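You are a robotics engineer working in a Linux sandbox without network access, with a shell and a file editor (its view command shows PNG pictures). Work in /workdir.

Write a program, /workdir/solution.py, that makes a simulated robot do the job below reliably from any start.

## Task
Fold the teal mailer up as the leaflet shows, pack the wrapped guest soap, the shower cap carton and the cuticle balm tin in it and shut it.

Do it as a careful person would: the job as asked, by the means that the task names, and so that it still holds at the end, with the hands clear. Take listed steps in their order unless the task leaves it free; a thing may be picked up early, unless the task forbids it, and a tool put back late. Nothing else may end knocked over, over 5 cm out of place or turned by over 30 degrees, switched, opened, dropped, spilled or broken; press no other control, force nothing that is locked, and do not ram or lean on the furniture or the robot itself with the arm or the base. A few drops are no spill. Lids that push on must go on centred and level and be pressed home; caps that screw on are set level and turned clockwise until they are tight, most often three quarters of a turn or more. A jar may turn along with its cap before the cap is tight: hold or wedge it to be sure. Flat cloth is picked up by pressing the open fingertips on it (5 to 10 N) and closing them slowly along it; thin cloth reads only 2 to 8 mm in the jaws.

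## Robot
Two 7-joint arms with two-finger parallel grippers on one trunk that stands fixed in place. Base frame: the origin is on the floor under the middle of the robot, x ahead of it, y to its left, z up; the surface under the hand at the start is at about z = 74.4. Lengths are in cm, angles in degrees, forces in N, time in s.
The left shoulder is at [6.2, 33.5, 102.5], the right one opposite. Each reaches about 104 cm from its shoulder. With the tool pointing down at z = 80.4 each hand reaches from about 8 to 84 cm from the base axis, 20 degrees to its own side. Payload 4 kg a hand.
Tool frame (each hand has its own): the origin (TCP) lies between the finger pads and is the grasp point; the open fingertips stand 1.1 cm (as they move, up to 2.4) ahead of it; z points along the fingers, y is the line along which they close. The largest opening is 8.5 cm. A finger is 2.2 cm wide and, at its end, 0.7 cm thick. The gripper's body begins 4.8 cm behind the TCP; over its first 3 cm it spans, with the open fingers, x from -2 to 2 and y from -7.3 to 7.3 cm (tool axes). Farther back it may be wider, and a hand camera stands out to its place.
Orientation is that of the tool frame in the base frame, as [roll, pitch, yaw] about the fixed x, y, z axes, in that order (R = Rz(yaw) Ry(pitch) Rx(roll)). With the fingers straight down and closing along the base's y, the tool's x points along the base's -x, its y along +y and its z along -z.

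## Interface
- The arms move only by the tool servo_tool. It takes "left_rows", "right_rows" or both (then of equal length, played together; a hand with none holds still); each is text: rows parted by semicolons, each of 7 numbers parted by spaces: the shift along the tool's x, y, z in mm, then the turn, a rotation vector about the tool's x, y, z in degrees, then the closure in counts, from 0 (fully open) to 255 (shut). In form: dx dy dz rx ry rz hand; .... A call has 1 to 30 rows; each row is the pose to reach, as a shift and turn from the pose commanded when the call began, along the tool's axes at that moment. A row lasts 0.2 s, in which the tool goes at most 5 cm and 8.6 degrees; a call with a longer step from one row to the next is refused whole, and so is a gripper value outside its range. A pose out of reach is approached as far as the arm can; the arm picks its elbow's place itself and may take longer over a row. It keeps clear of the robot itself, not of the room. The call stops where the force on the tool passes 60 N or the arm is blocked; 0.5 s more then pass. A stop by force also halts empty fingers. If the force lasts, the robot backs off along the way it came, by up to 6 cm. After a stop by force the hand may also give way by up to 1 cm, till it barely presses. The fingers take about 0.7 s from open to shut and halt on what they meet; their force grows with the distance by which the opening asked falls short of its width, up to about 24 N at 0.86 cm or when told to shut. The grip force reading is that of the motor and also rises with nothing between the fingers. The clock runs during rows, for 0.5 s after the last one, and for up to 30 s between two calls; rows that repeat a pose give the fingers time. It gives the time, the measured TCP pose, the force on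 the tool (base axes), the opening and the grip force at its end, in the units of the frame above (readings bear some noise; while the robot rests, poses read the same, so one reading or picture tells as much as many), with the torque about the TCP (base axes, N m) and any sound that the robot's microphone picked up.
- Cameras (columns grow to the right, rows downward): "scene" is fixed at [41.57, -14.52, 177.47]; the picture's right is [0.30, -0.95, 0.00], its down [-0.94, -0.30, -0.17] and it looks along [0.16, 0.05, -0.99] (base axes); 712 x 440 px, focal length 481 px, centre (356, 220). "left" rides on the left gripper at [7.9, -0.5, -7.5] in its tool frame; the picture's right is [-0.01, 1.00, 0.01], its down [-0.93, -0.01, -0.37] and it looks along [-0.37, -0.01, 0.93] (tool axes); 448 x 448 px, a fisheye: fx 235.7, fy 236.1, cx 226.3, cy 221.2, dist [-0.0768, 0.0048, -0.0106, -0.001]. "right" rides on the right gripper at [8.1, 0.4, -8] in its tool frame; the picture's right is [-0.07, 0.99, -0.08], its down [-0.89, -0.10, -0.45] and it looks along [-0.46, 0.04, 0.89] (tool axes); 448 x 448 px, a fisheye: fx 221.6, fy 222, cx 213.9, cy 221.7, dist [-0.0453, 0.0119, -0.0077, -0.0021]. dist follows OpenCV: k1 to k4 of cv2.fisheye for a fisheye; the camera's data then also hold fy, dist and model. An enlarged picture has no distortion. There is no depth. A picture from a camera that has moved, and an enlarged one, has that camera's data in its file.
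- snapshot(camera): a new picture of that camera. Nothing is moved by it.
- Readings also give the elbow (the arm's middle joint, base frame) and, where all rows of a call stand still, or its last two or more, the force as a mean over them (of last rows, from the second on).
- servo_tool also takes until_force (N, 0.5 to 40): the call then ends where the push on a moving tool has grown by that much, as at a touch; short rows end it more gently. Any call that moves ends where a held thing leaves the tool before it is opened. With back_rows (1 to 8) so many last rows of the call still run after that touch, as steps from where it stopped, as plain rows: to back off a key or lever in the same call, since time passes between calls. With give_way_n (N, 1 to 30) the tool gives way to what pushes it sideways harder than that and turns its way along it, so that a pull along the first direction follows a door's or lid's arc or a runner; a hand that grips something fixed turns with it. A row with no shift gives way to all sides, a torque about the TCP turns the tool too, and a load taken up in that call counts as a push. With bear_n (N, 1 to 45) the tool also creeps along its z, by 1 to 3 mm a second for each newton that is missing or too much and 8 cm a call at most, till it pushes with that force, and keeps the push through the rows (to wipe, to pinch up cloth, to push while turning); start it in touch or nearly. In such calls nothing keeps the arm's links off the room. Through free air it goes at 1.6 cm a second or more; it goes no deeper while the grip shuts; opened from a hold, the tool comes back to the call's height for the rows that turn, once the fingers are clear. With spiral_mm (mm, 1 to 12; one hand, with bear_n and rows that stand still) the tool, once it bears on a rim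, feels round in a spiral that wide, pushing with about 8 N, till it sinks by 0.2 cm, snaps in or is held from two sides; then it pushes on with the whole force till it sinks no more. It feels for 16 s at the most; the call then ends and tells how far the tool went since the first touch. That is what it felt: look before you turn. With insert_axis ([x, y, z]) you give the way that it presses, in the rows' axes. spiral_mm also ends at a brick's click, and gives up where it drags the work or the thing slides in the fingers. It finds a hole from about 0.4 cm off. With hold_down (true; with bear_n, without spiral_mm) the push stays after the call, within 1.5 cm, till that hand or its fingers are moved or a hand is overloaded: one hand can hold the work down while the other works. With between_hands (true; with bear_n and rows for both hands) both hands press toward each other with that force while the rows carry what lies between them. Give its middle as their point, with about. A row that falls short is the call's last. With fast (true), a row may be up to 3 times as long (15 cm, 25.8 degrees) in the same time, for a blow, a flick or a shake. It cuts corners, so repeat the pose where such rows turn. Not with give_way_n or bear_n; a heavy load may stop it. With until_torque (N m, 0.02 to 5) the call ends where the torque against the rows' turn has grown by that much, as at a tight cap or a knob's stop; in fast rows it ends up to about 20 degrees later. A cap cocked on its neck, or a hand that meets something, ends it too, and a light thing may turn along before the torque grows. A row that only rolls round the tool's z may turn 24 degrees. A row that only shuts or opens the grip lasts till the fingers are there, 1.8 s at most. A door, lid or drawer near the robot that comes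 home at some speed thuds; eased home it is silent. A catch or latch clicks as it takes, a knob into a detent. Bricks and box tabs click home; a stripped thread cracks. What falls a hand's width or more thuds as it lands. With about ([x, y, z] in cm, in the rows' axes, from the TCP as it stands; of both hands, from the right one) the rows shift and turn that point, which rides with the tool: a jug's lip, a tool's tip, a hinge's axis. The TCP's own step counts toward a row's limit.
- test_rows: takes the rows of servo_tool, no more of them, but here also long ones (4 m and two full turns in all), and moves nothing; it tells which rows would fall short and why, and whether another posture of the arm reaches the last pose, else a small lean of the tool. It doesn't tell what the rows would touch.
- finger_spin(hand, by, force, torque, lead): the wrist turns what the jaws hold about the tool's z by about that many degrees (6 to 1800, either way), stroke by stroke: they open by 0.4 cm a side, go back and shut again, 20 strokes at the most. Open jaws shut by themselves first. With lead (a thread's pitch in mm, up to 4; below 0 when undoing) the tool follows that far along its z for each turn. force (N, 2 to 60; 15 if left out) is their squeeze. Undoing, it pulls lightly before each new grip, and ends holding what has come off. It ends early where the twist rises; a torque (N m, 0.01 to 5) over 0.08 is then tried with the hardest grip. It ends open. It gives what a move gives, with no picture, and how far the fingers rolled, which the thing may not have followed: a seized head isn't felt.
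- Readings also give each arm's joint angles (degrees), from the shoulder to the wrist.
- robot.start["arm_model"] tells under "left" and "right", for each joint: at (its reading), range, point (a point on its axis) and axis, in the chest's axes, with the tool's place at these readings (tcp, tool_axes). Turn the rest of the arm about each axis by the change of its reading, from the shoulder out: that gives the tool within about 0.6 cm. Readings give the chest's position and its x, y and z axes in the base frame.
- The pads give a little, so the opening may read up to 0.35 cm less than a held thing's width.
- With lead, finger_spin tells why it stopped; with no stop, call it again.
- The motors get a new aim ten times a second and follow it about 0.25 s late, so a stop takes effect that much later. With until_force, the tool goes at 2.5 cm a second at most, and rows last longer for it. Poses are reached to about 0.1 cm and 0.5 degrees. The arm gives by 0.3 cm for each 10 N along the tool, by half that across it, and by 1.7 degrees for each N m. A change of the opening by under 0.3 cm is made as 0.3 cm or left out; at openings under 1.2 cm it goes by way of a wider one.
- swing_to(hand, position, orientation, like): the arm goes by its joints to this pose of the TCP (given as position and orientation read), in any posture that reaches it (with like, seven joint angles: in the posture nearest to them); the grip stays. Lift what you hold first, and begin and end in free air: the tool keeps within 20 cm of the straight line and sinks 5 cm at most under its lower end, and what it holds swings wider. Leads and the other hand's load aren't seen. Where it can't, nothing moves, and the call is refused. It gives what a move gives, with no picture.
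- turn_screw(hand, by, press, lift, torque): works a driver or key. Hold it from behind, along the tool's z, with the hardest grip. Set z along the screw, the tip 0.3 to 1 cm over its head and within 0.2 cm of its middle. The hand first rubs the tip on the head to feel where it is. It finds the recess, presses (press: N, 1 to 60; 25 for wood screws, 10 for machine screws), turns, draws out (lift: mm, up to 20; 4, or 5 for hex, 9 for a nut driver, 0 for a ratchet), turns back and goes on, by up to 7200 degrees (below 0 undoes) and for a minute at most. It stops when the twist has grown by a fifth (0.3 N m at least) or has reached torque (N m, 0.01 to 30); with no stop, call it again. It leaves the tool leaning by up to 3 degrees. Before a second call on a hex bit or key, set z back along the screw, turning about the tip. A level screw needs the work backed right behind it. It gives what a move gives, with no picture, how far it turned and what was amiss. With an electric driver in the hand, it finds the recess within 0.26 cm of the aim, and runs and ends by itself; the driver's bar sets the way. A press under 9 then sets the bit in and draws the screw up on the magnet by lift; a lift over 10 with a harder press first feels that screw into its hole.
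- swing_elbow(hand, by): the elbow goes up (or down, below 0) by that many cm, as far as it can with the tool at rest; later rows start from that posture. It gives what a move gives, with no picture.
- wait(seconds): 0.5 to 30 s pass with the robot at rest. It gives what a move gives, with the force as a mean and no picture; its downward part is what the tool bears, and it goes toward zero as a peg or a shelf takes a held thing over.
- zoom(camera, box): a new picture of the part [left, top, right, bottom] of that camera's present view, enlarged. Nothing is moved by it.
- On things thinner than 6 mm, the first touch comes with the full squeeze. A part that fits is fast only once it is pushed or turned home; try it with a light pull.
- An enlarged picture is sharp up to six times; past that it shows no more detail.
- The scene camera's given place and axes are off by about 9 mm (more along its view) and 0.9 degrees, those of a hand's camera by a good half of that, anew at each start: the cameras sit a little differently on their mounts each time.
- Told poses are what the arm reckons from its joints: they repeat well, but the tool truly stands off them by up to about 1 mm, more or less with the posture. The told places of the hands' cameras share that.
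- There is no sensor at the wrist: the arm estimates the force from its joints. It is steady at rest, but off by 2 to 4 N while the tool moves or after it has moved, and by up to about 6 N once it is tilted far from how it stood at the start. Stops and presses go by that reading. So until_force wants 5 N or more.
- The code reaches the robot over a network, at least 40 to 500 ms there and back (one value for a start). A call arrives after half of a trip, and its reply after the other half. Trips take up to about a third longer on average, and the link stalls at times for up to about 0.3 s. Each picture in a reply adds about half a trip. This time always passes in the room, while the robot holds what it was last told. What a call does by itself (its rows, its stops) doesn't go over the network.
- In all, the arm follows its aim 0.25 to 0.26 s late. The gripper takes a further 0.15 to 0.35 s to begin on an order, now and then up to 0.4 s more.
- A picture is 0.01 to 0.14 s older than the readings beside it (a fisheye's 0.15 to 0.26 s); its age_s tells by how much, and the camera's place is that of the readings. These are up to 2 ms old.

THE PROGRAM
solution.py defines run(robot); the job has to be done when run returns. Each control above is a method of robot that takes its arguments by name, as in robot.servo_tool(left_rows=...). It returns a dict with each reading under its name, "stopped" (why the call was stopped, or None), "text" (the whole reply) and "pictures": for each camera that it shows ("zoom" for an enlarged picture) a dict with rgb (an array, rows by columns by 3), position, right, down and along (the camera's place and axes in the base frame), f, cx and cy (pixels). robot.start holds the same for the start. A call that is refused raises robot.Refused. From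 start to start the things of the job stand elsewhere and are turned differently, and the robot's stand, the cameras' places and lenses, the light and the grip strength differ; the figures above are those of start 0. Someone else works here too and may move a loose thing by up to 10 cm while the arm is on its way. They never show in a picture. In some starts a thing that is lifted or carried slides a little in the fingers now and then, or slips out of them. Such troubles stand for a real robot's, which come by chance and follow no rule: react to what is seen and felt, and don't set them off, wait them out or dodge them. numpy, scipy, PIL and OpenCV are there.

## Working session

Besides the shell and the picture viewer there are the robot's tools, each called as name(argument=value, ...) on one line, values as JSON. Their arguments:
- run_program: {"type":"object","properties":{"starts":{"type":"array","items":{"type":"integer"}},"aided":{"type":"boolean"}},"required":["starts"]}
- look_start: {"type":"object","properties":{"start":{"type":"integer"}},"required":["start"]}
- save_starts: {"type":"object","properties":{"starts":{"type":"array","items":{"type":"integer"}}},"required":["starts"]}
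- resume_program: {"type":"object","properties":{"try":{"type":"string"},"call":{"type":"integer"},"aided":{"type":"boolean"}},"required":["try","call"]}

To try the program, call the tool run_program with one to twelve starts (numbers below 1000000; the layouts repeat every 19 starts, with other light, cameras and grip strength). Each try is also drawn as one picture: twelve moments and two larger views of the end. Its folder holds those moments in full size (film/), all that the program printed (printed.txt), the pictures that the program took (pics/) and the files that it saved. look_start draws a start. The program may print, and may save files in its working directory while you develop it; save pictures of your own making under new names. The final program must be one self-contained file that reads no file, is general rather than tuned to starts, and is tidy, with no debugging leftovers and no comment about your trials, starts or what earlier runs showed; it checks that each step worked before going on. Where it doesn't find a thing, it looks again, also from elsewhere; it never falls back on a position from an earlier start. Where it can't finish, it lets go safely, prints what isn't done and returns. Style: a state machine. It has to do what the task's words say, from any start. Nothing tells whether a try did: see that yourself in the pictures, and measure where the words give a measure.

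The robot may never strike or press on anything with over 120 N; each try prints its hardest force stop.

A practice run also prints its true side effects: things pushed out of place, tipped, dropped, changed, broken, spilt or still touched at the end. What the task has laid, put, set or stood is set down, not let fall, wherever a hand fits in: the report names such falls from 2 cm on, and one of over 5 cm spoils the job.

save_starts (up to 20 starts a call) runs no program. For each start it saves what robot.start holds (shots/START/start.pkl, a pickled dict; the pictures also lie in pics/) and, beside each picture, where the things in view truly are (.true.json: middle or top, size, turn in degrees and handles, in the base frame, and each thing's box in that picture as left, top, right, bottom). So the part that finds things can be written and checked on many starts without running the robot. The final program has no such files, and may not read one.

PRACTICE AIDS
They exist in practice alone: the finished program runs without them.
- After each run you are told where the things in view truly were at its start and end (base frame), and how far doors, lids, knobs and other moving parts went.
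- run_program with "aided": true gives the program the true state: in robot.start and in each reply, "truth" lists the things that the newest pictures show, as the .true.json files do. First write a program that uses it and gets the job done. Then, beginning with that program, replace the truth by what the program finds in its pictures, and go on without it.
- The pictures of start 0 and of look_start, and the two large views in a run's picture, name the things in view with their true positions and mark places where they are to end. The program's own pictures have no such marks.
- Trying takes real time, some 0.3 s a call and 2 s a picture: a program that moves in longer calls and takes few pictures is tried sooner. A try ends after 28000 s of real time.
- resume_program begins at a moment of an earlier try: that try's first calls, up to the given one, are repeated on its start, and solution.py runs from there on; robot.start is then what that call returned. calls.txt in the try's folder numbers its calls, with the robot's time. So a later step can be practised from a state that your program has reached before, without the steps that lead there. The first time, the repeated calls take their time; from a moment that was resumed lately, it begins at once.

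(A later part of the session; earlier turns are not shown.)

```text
truly, at the start (base frame, cm): teal mailer middle [52.4, -5.7, 73.8], turned 156.0 degrees; wrapped guest soap middle [32.3, -37.4, 74.6], turned -119.0 degrees; teal mailer inside top [52.3, -6.0, 73.9], turned 156.0 degrees; shower cap carton middle [67.2, 17.6, 74.5], turned 81.0 degrees; cuticle balm tin middle [52.2, -43.2, 74.6], turned -55.0 degrees; teal mailer front wall middle [55.9, 2.1, 73.8], turned to 0.0 degrees (shut 90.0, open 0.0); teal mailer right front ear middle [45.0, 6.7, 73.8], turned to -0.0 degrees (shut 90.0, open 0.0); teal mailer right outer wall middle [41.0, -0.6, 73.8], turned to -0.0 degrees (shut 90.0, open 0.0); teal mailer right wall top middle [38.2, 0.7, 73.8], turned to -0.0 degrees (shut 90.0, open 0.0); teal mailer left front ear middle [66.6, -2.8, 73.8], turned to -0.0 degrees (shut 90.0, open 0.0); teal mailer right inner wall middle [35.3, 1.9, 73.8], turned to -0.0 degrees (shut 90.0, open 0.0); teal mailer tuck flap middle [42.3, -28.5, 73.8], turned to -0.0 degrees (shut 90.0, open 0.0); teal mailer left lid wing middle [55.5, -25.7, 73.8], turned to 0.0 degrees (shut 90.0, open 0.0); teal mailer left outer wall middle [63.9, -10.7, 73.8], turned to -0.0 degrees (shut 90.0, open 0.0); teal mailer right back ear middle [38.3, -8.5, 73.8], turned to 0.0 degrees (shut 90.0, open 0.0); teal mailer back wall middle [49.0, -13.4, 73.8], turned to -0.0 degrees (shut 90.0, open 0.0)
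truly, at the end (base frame, cm): teal mailer right wall top middle [57.6, -9.5, 79.6], turned to 88.0 degrees (shut 90.0, open 0.0); teal mailer left wall top middle [57.3, 9.3, 79.6], turned to 87.8 degrees (shut 90.0, open 0.0); teal mailer right lid wing middle [57.4, -8.9, 77.4], turned to 88.5 degrees (shut 90.0, open 0.0); teal mailer right outer wall middle [57.6, -9.7, 76.7], turned to 89.6 degrees (shut 90.0, open 0.0); teal mailer left lid wing middle [57.2, 8.7, 77.4], turned to 88.3 degrees (shut 90.0, open 0.0); teal mailer left outer wall middle [57.3, 9.5, 76.7], turned to 89.6 degrees (shut 90.0, open 0.0); teal mailer right inner wall middle [57.6, -9.2, 76.8], turned to 91.7 degrees (shut 90.0, open 0.0); teal mailer left inner wall middle [57.3, 9.0, 76.8], turned to 92.0 degrees (shut 90.0, open 0.0); teal mailer lid middle [57.4, -0.1, 79.6], turned to 89.0 degrees (shut 90.0, open 0.0); teal mailer tuck flap middle [52.0, -0.2, 76.9], turned to 90.6 degrees (shut 90.0, open 0.0); teal mailer front wall middle [51.8, -0.2, 76.7], turned to 89.1 degrees (shut 90.0, open 0.0); teal mailer back wall middle [63.0, 0.0, 76.7], turned to 91.3 degrees (shut 90.0, open 0.0); leaflet middle [88.4, -23.6, 87.0], turned -104.0 degrees
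truly, parts that move: teal mailer front wall turns from 90 (shut) to 0 (open) degrees: 0 at the start, -50.4 to 134 on the way, 89.1 at the end; teal mailer right front ear turns from 90 (shut) to 0 (open) degrees: -0 at the start, -0 to 172 on the way, 89.5 at the end; teal mailer right outer wall turns from 90 (shut) to 0 (open) degrees: -0 at the start, -1 to 90.1 on the way, 89.6 at the end; teal mailer right wall top turns from 90 (shut) to 0 (open) degrees: -0 at the start, -0.1 to 102.4 on the way, 88 at the end; teal mailer left front ear turns from 90 (shut) to 0 (open) degrees: -0 at the start, -0 to 172 on the way, 89.5 at the end; teal mailer right inner wall turns from 90 (shut) to 0 (open) degrees: -0 at the start, -0 to 107.1 on the way, 91.7 at the end; teal mailer tuck flap turns from 90 (shut) to 0 (open) degrees: -0 at the start, -0.1 to 109.9 on the way, 90.6 at the end; teal mailer left lid wing turns from 90 (shut) to 0 (open) degrees: 0 at the start, -0.2 to 97.9 on the way, 88.3 at the end
The mailer is folded, packed and shut.

start 116: the program ran to its end; ended at 855 s after 483 calls; force stops 0; side effects: none; picture: runs/064_start116/film.png
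truly, at the start (base frame, cm): teal mailer middle [68.5, -1.9, 73.1], turned 133.0 degrees; wrapped guest soap middle [53.3, -34.7, 73.8], turned 179.0 degrees; teal mailer inside top [68.2, -2.2, 73.2], turned 133.0 degrees; shower cap carton middle [60.3, 30.6, 73.8], turned 62.0 degrees; cuticle balm tin middle [80.7, -24.3, 73.8], turned 155.0 degrees; teal mailer tuck flap middle [50.1, -18.9, 73.1], turned to -0.0 degrees (shut 90.0, open 0.0); teal mailer lid middle [56.1, -13.4, 73.1], turned to -0.0 degrees (shut 90.0, open 0.0); teal mailer left lid wing middle [63.4, -21.5, 73.1], turned to 0.0 degrees (shut 90.0, open 0.0); teal mailer right lid wing middle [48.5, -5.5, 73.1], turned to 0.0 degrees (shut 90.0, open 0.0); teal mailer back wall middle [62.2, -7.7, 73.1], turned to -0.0 degrees (shut 90.0, open 0.0); teal mailer right inner wall middle [55.8, 11.8, 73.1], turned to 0.0 degrees (shut 90.0, open 0.0); teal mailer left back ear middle [70.4, -16.3, 73.1], turned to 0.0 degrees (shut 90.0, open 0.0); teal mailer right wall top middle [57.9, 9.6, 73.1], turned to 0.0 degrees (shut 90.0, open 0.0); teal mailer right outer wall middle [60.0, 7.3, 73.1], turned to -0.0 degrees (shut 90.0, open 0.0); teal mailer right back ear middle [54.4, 1.1, 73.1], turned to 0.0 degrees (shut 90.0, open 0.0); teal mailer right front ear middle [66.6, 12.4, 73.1], turned to -0.0 degrees (shut 90.0, open 0.0)
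truly, at the end (base frame, cm): teal mailer right wall top middle [57.2, -9.5, 78.9], turned to 87.5 degrees (shut 90.0, open 0.0); teal mailer left wall top middle [56.9, 9.2, 78.9], turned to 87.9 degrees (shut 90.0, open 0.0); teal mailer right lid wing middle [57.0, -9.0, 76.6], turned to 88.7 degrees (shut 90.0, open 0.0); teal mailer right outer wall middle [57.2, -9.8, 76.0], turned to 89.5 degrees (shut 90.0, open 0.0); teal mailer right inner wall middle [57.2, -9.3, 76.1], turned to 92.0 degrees (shut 90.0, open 0.0); teal mailer left outer wall middle [56.9, 9.4, 76.0], turned to 89.6 degrees (shut 90.0, open 0.0); teal mailer left lid wing middle [56.8, 8.7, 76.6], turned to 88.3 degrees (shut 90.0, open 0.0); teal mailer left inner wall middle [56.9, 9.0, 76.1], turned to 92.1 degrees (shut 90.0, open 0.0); teal mailer lid middle [57.0, -0.2, 78.8], turned to 89.8 degrees (shut 90.0, open 0.0); teal mailer tuck flap middle [51.6, -0.2, 76.1], turned to 89.8 degrees (shut 90.0, open 0.0); teal mailer front wall middle [51.4, -0.2, 76.0], turned to 89.1 degrees (shut 90.0, open 0.0); teal mailer back wall middle [62.6, -0.1, 76.0], turned to 91.2 degrees (shut 90.0, open 0.0)
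truly, parts that move: teal mailer tuck flap turns from 90 (shut) to 0 (open) degrees: -0 at the start, -0.1 to 115.4 on the way, 89.8 at the end; teal mailer lid turns from 90 (shut) to 0 (open) degrees: -0 at the start, -5 to 89.8 on the way, 89.8 at the end; teal mailer left lid wing turns from 90 (shut) to 0 (open) degrees: 0 at the start, -0.4 to 98.7 on the way, 88.3 at the end; teal mailer right lid wing turns from 90 (shut) to 0 (open) degrees: 0 at the start, -7 to 97.2 on the way, 88.7 at the end; teal mailer back wall turns from 90 (shut) to 0 (open) degrees: -0 at the start, -0.1 to 91.3 on the way, 91.2 at the end; teal mailer right inner wall turns from 90 (shut) to 0 (open) degrees: 0 at the start, 0 to 103.1 on the way, 92 at the end; teal mailer left back ear turns from 90 (shut) to 0 (open) degrees: 0 at the start, 0 to 172 on the way, 89.5 at the end; teal mailer right wall top turns from 90 (shut) to 0 (open) degrees: 0 at the start, -0.1 to 103.2 on the way, 87.5 at the end
The mailer is folded, packed and shut.

start 121: the program ran to its end; ended at 844 s after 407 calls; force stops 0; side effects: none; picture: runs/064_start121/film.png
truly, at the start (base frame, cm): teal mailer middle [56.6, -16.3, 74.1], turned -91.0 degrees; wrapped guest soap middle [75.6, -42.4, 74.8], turned -45.0 degrees; teal mailer inside top [57.0, -16.3, 74.2], turned -91.0 degrees; shower cap carton middle [46.5, -42.2, 74.8], turned 121.0 degrees; cuticle balm tin middle [61.9, 12.1, 74.8], turned 59.0 degrees; teal mailer right inner wall middle [56.3, -35.0, 74.1], turned to 0.0 degrees (shut 90.0, open 0.0); teal mailer right wall top middle [56.3, -31.9, 74.1], turned to 0.0 degrees (shut 90.0, open 0.0); teal mailer right front ear middle [48.0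, -27.9, 74.1], turned to -0.0 degrees (shut 90.0, open 0.0); teal mailer right outer wall middle [56.4, -28.8, 74.1], turned to 0.0 degrees (shut 90.0, open 0.0); teal mailer left front ear middle [48.4, -4.3, 74.1], turned to -0.0 degrees (shut 90.0, open 0.0); teal mailer right back ear middle [64.7, -28.2, 74.1], turned to 0.0 degrees (shut 90.0, open 0.0); teal mailer front wall middle [48.1, -16.1, 74.1], turned to 0.0 degrees (shut 90.0, open 0.0); teal mailer left wall top middle [56.8, -0.6, 74.1], turned to 0.0 degrees (shut 90.0, open 0.0); teal mailer left outer wall middle [56.8, -3.8, 74.1], turned to -0.0 degrees (shut 90.0, open 0.0); teal mailer left inner wall middle [56.9, 2.4, 74.1], turned to 0.0 degrees (shut 90.0, open 0.0); teal mailer right lid wing middle [73.4, -27.5, 74.1], turned to 0.0 degrees (shut 90.0, open 0.0)
truly, at the end (base frame, cm): teal mailer right wall top middle [57.9, -9.7, 79.9], turned to 89.6 degrees (shut 90.0, open 0.0); teal mailer left wall top middle [58.0, 9.0, 79.9], turned to 88.4 degrees (shut 90.0, open 0.0); teal mailer right outer wall middle [57.9, -9.9, 77.0], turned to 89.5 degrees (shut 90.0, open 0.0); teal mailer right lid wing middle [57.7, -9.1, 77.6], turned to 88.6 degrees (shut 90.0, open 0.0); teal mailer right inner wall middle [57.9, -9.4, 77.1], turned to 89.9 degrees (shut 90.0, open 0.0); teal mailer left outer wall middle [58.0, 9.3, 77.0], turned to 89.6 degrees (shut 90.0, open 0.0); teal mailer left inner wall middle [58.0, 8.8, 77.1], turned to 91.4 degrees (shut 90.0, open 0.0); teal mailer lid middle [57.9, -0.3, 79.7], turned to 90.3 degrees (shut 90.0, open 0.0); teal mailer front wall middle [52.3, -0.3, 77.0], turned to 89.1 degrees (shut 90.0, open 0.0); teal mailer tuck flap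 middle [52.5, -0.3, 77.0], turned to 89.3 degrees (shut 90.0, open 0.0); teal mailer back wall middle [63.5, -0.4, 77.0], turned to 91.3 degrees (shut 90.0, open 0.0)
truly, parts that move: teal mailer right inner wall turns from 90 (shut) to 0 (open) degrees: 0 at the start, 0 to 106.7 on the way, 89.9 at the end; teal mailer right wall top turns from 90 (shut) to 0 (open) degrees: 0 at the start, 0 to 103 on the way, 89.6 at the end; teal mailer right front ear turns from 90 (shut) to 0 (open) degrees: -0 at the start, -0 to 172 on the way, 89.5 at the end; teal mailer right outer wall turns from 90 (shut) to 0 (open) degrees: 0 at the start, -0.5 to 90.5 on the way, 89.5 at the end; teal mailer left front ear turns from 90 (shut) to 0 (open) degrees: -0 at the start, -0 to 171 on the way, 89.5 at the end; teal mailer right back ear turns from 90 (shut) to 0 (open) degrees: 0 at the start, 0 to 172 on the way, 89.5 at the end; teal mailer front wall turns from 90 (shut) to 0 (open) degrees: 0 at the start, -48.8 to 136.5 on the way, 89.1 at the end; teal mailer left wall top turns from 90 (shut) to 0 (open) degrees: 0 at the start, -0.1 to 103.5 on the way, 88.4 at the end
The mailer is folded, packed and shut.
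```

```bash
cd /workdir && cp solution.py dev/final_064.py && cmp solution.py runs/064_start121/solution.py && echo same && dev/V 064 && python3 -c "
import cv2; a=cv2.imread('dev/v.png'); cv2.imwrite('dev/v064.png',cv2.resize(a,None,fx=.8,fy=.8,interpolation=cv2.INTER_AREA))"; for s in 97 108 109; do echo == $s; ls runs/064_start$s/pics | grep png | sort -n | awk -F_ '$1>290' | tr '\n' ' ' | sed 's/.png//g; s/_scene/s/g; s/_left/l/g; s/_right/r/g' | sed -E 's/([0-9]+)s [0-9]+l [0-9]+r/\1S/g'; echo; done
```

```text
same
== 97
303s 304l 321s 322r 340S 345r 349S 354r 357r 368S 373r 377S 382S 390S 398S 406r 409r 417S 433S 438r 442S 447l 450l 458S 467S 472r 476S 480S 489S 494r 498S 503l 506l 514S 523S 528r 532S 537r 540r 547S 556S 561r 565S 570S 578S 586S 594l 597l 605S 621S 630S 635r 639S 644r 647r 656S 668S 673r 677S 686S 724S 
== 108
307s 308r 324s 325l 343S 348r 352S 357r 360r 373S 378r 382S 387r 390r 398S 414S 419r 423S 428r 431r 439S 455S 460r 464S 469l 472l 480S 492S 497r 501S 510S 546S 
== 109
302S 307r 311S 316S 324r 327r 340S 345r 349S 354r 357r 365S 381S 386r 390S 395r 398r 406S 422S 427r 431S 436l 439l 448S 460S 465r 469S 478S 515S 
```

View /workdir/dev/v064.png

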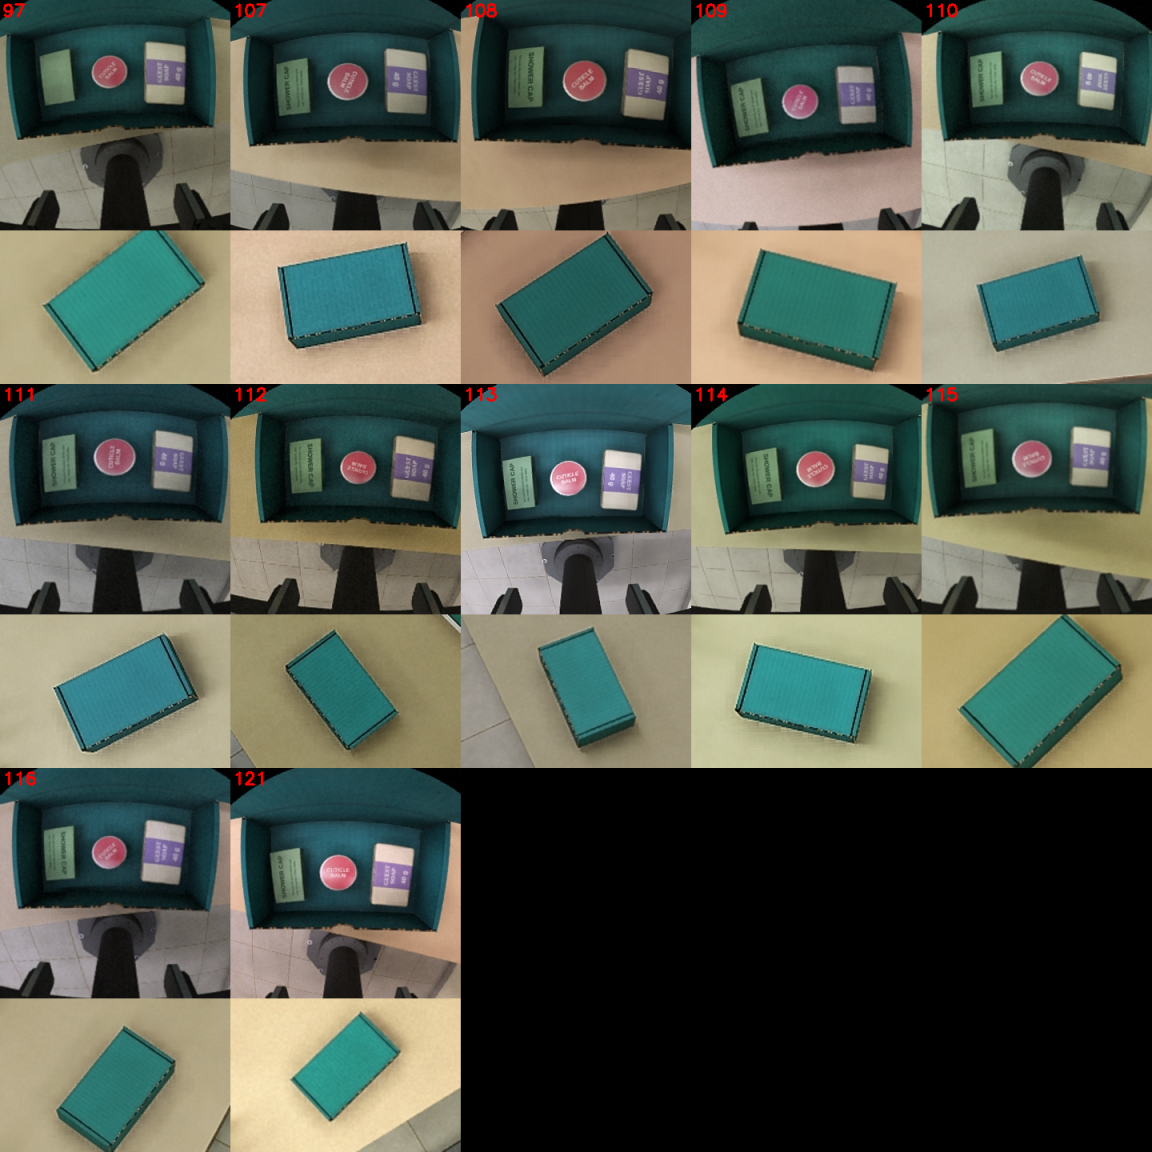

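```bash
cd /workdir && python3 - <<'E'
import cv2,numpy as np
L=[(97,n) for n in '357_right 370_right 450_left 459_left 468_left 506_left 524_left 540_right 557_left 597_left'.split()]+[(108,n) for n in '360_right 375_right'.split()]+[(109,n) for n in '327_right 342_right'.split()]+[(97,'548_left')]
t=[]
for s,n in L:
    a=cv2.resize(cv2.imread('runs/064_start%d/pics/%s.png'%(s,n)),(270,270),interpolation=cv2.INTER_AREA); cv2.putText(a,'%d %s'%(s,n),(3,15),0,.5,(0,0,255),1); t.append(a)
cv2.imwrite('dev/v.png',np.vstack([np.hstack(t[i:i+5]) for i in range(0,15,5)]))
E
python3 -m pyflakes solution.py 2>&1 | head -3; grep -nE "open\(|dbg|truth|log\(|start [0-9]" solution.py | grep -v held_open | head
```

```text
python3.13: No module named pyflakes
376:        red, green, blue = np.log(cv2.GaussianBlur(np.float32(picture['rgb']), (0, 0), 0.8) + 12).transpose(2, 0, 1)
379:        glare, bluish = red > math.log(251 + 12), blue - red > 0.2
```

View /workdir/dev/v.png

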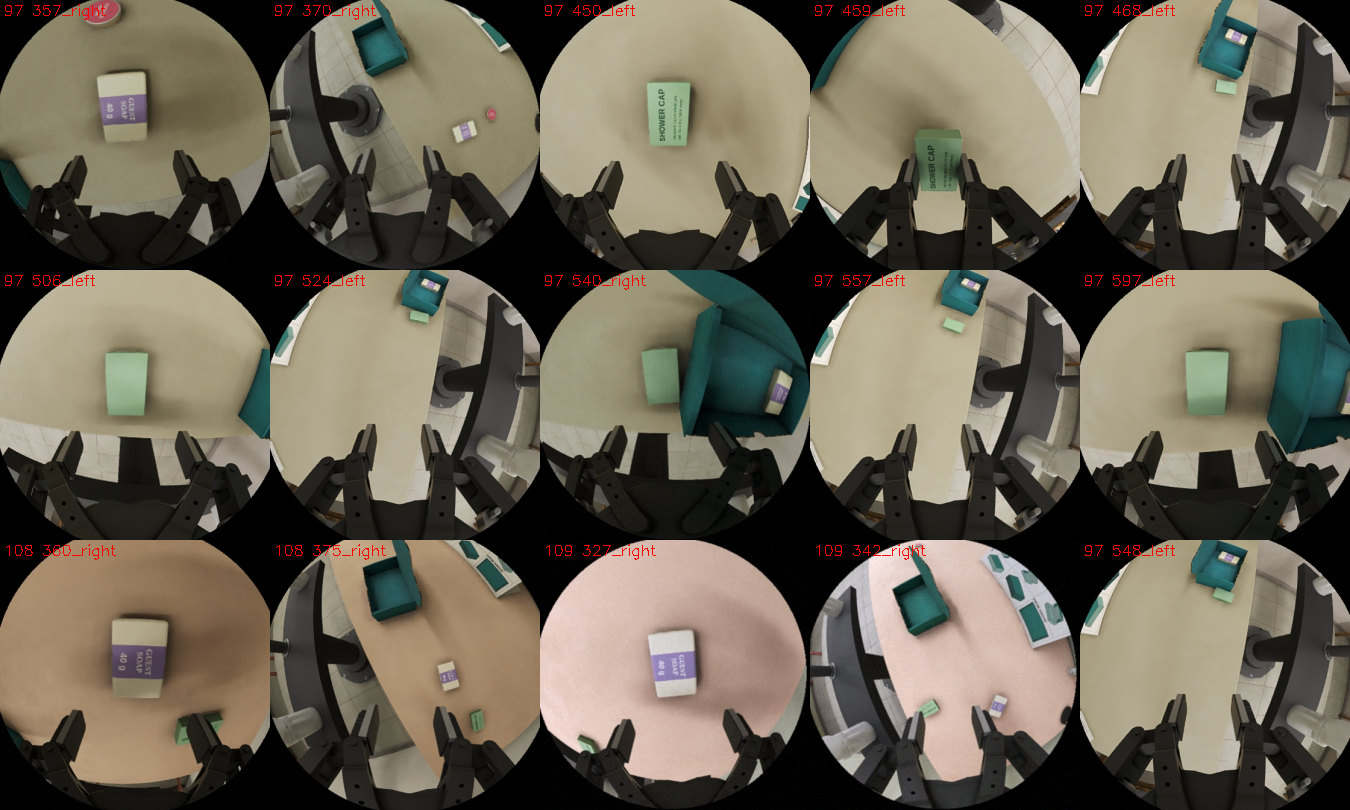

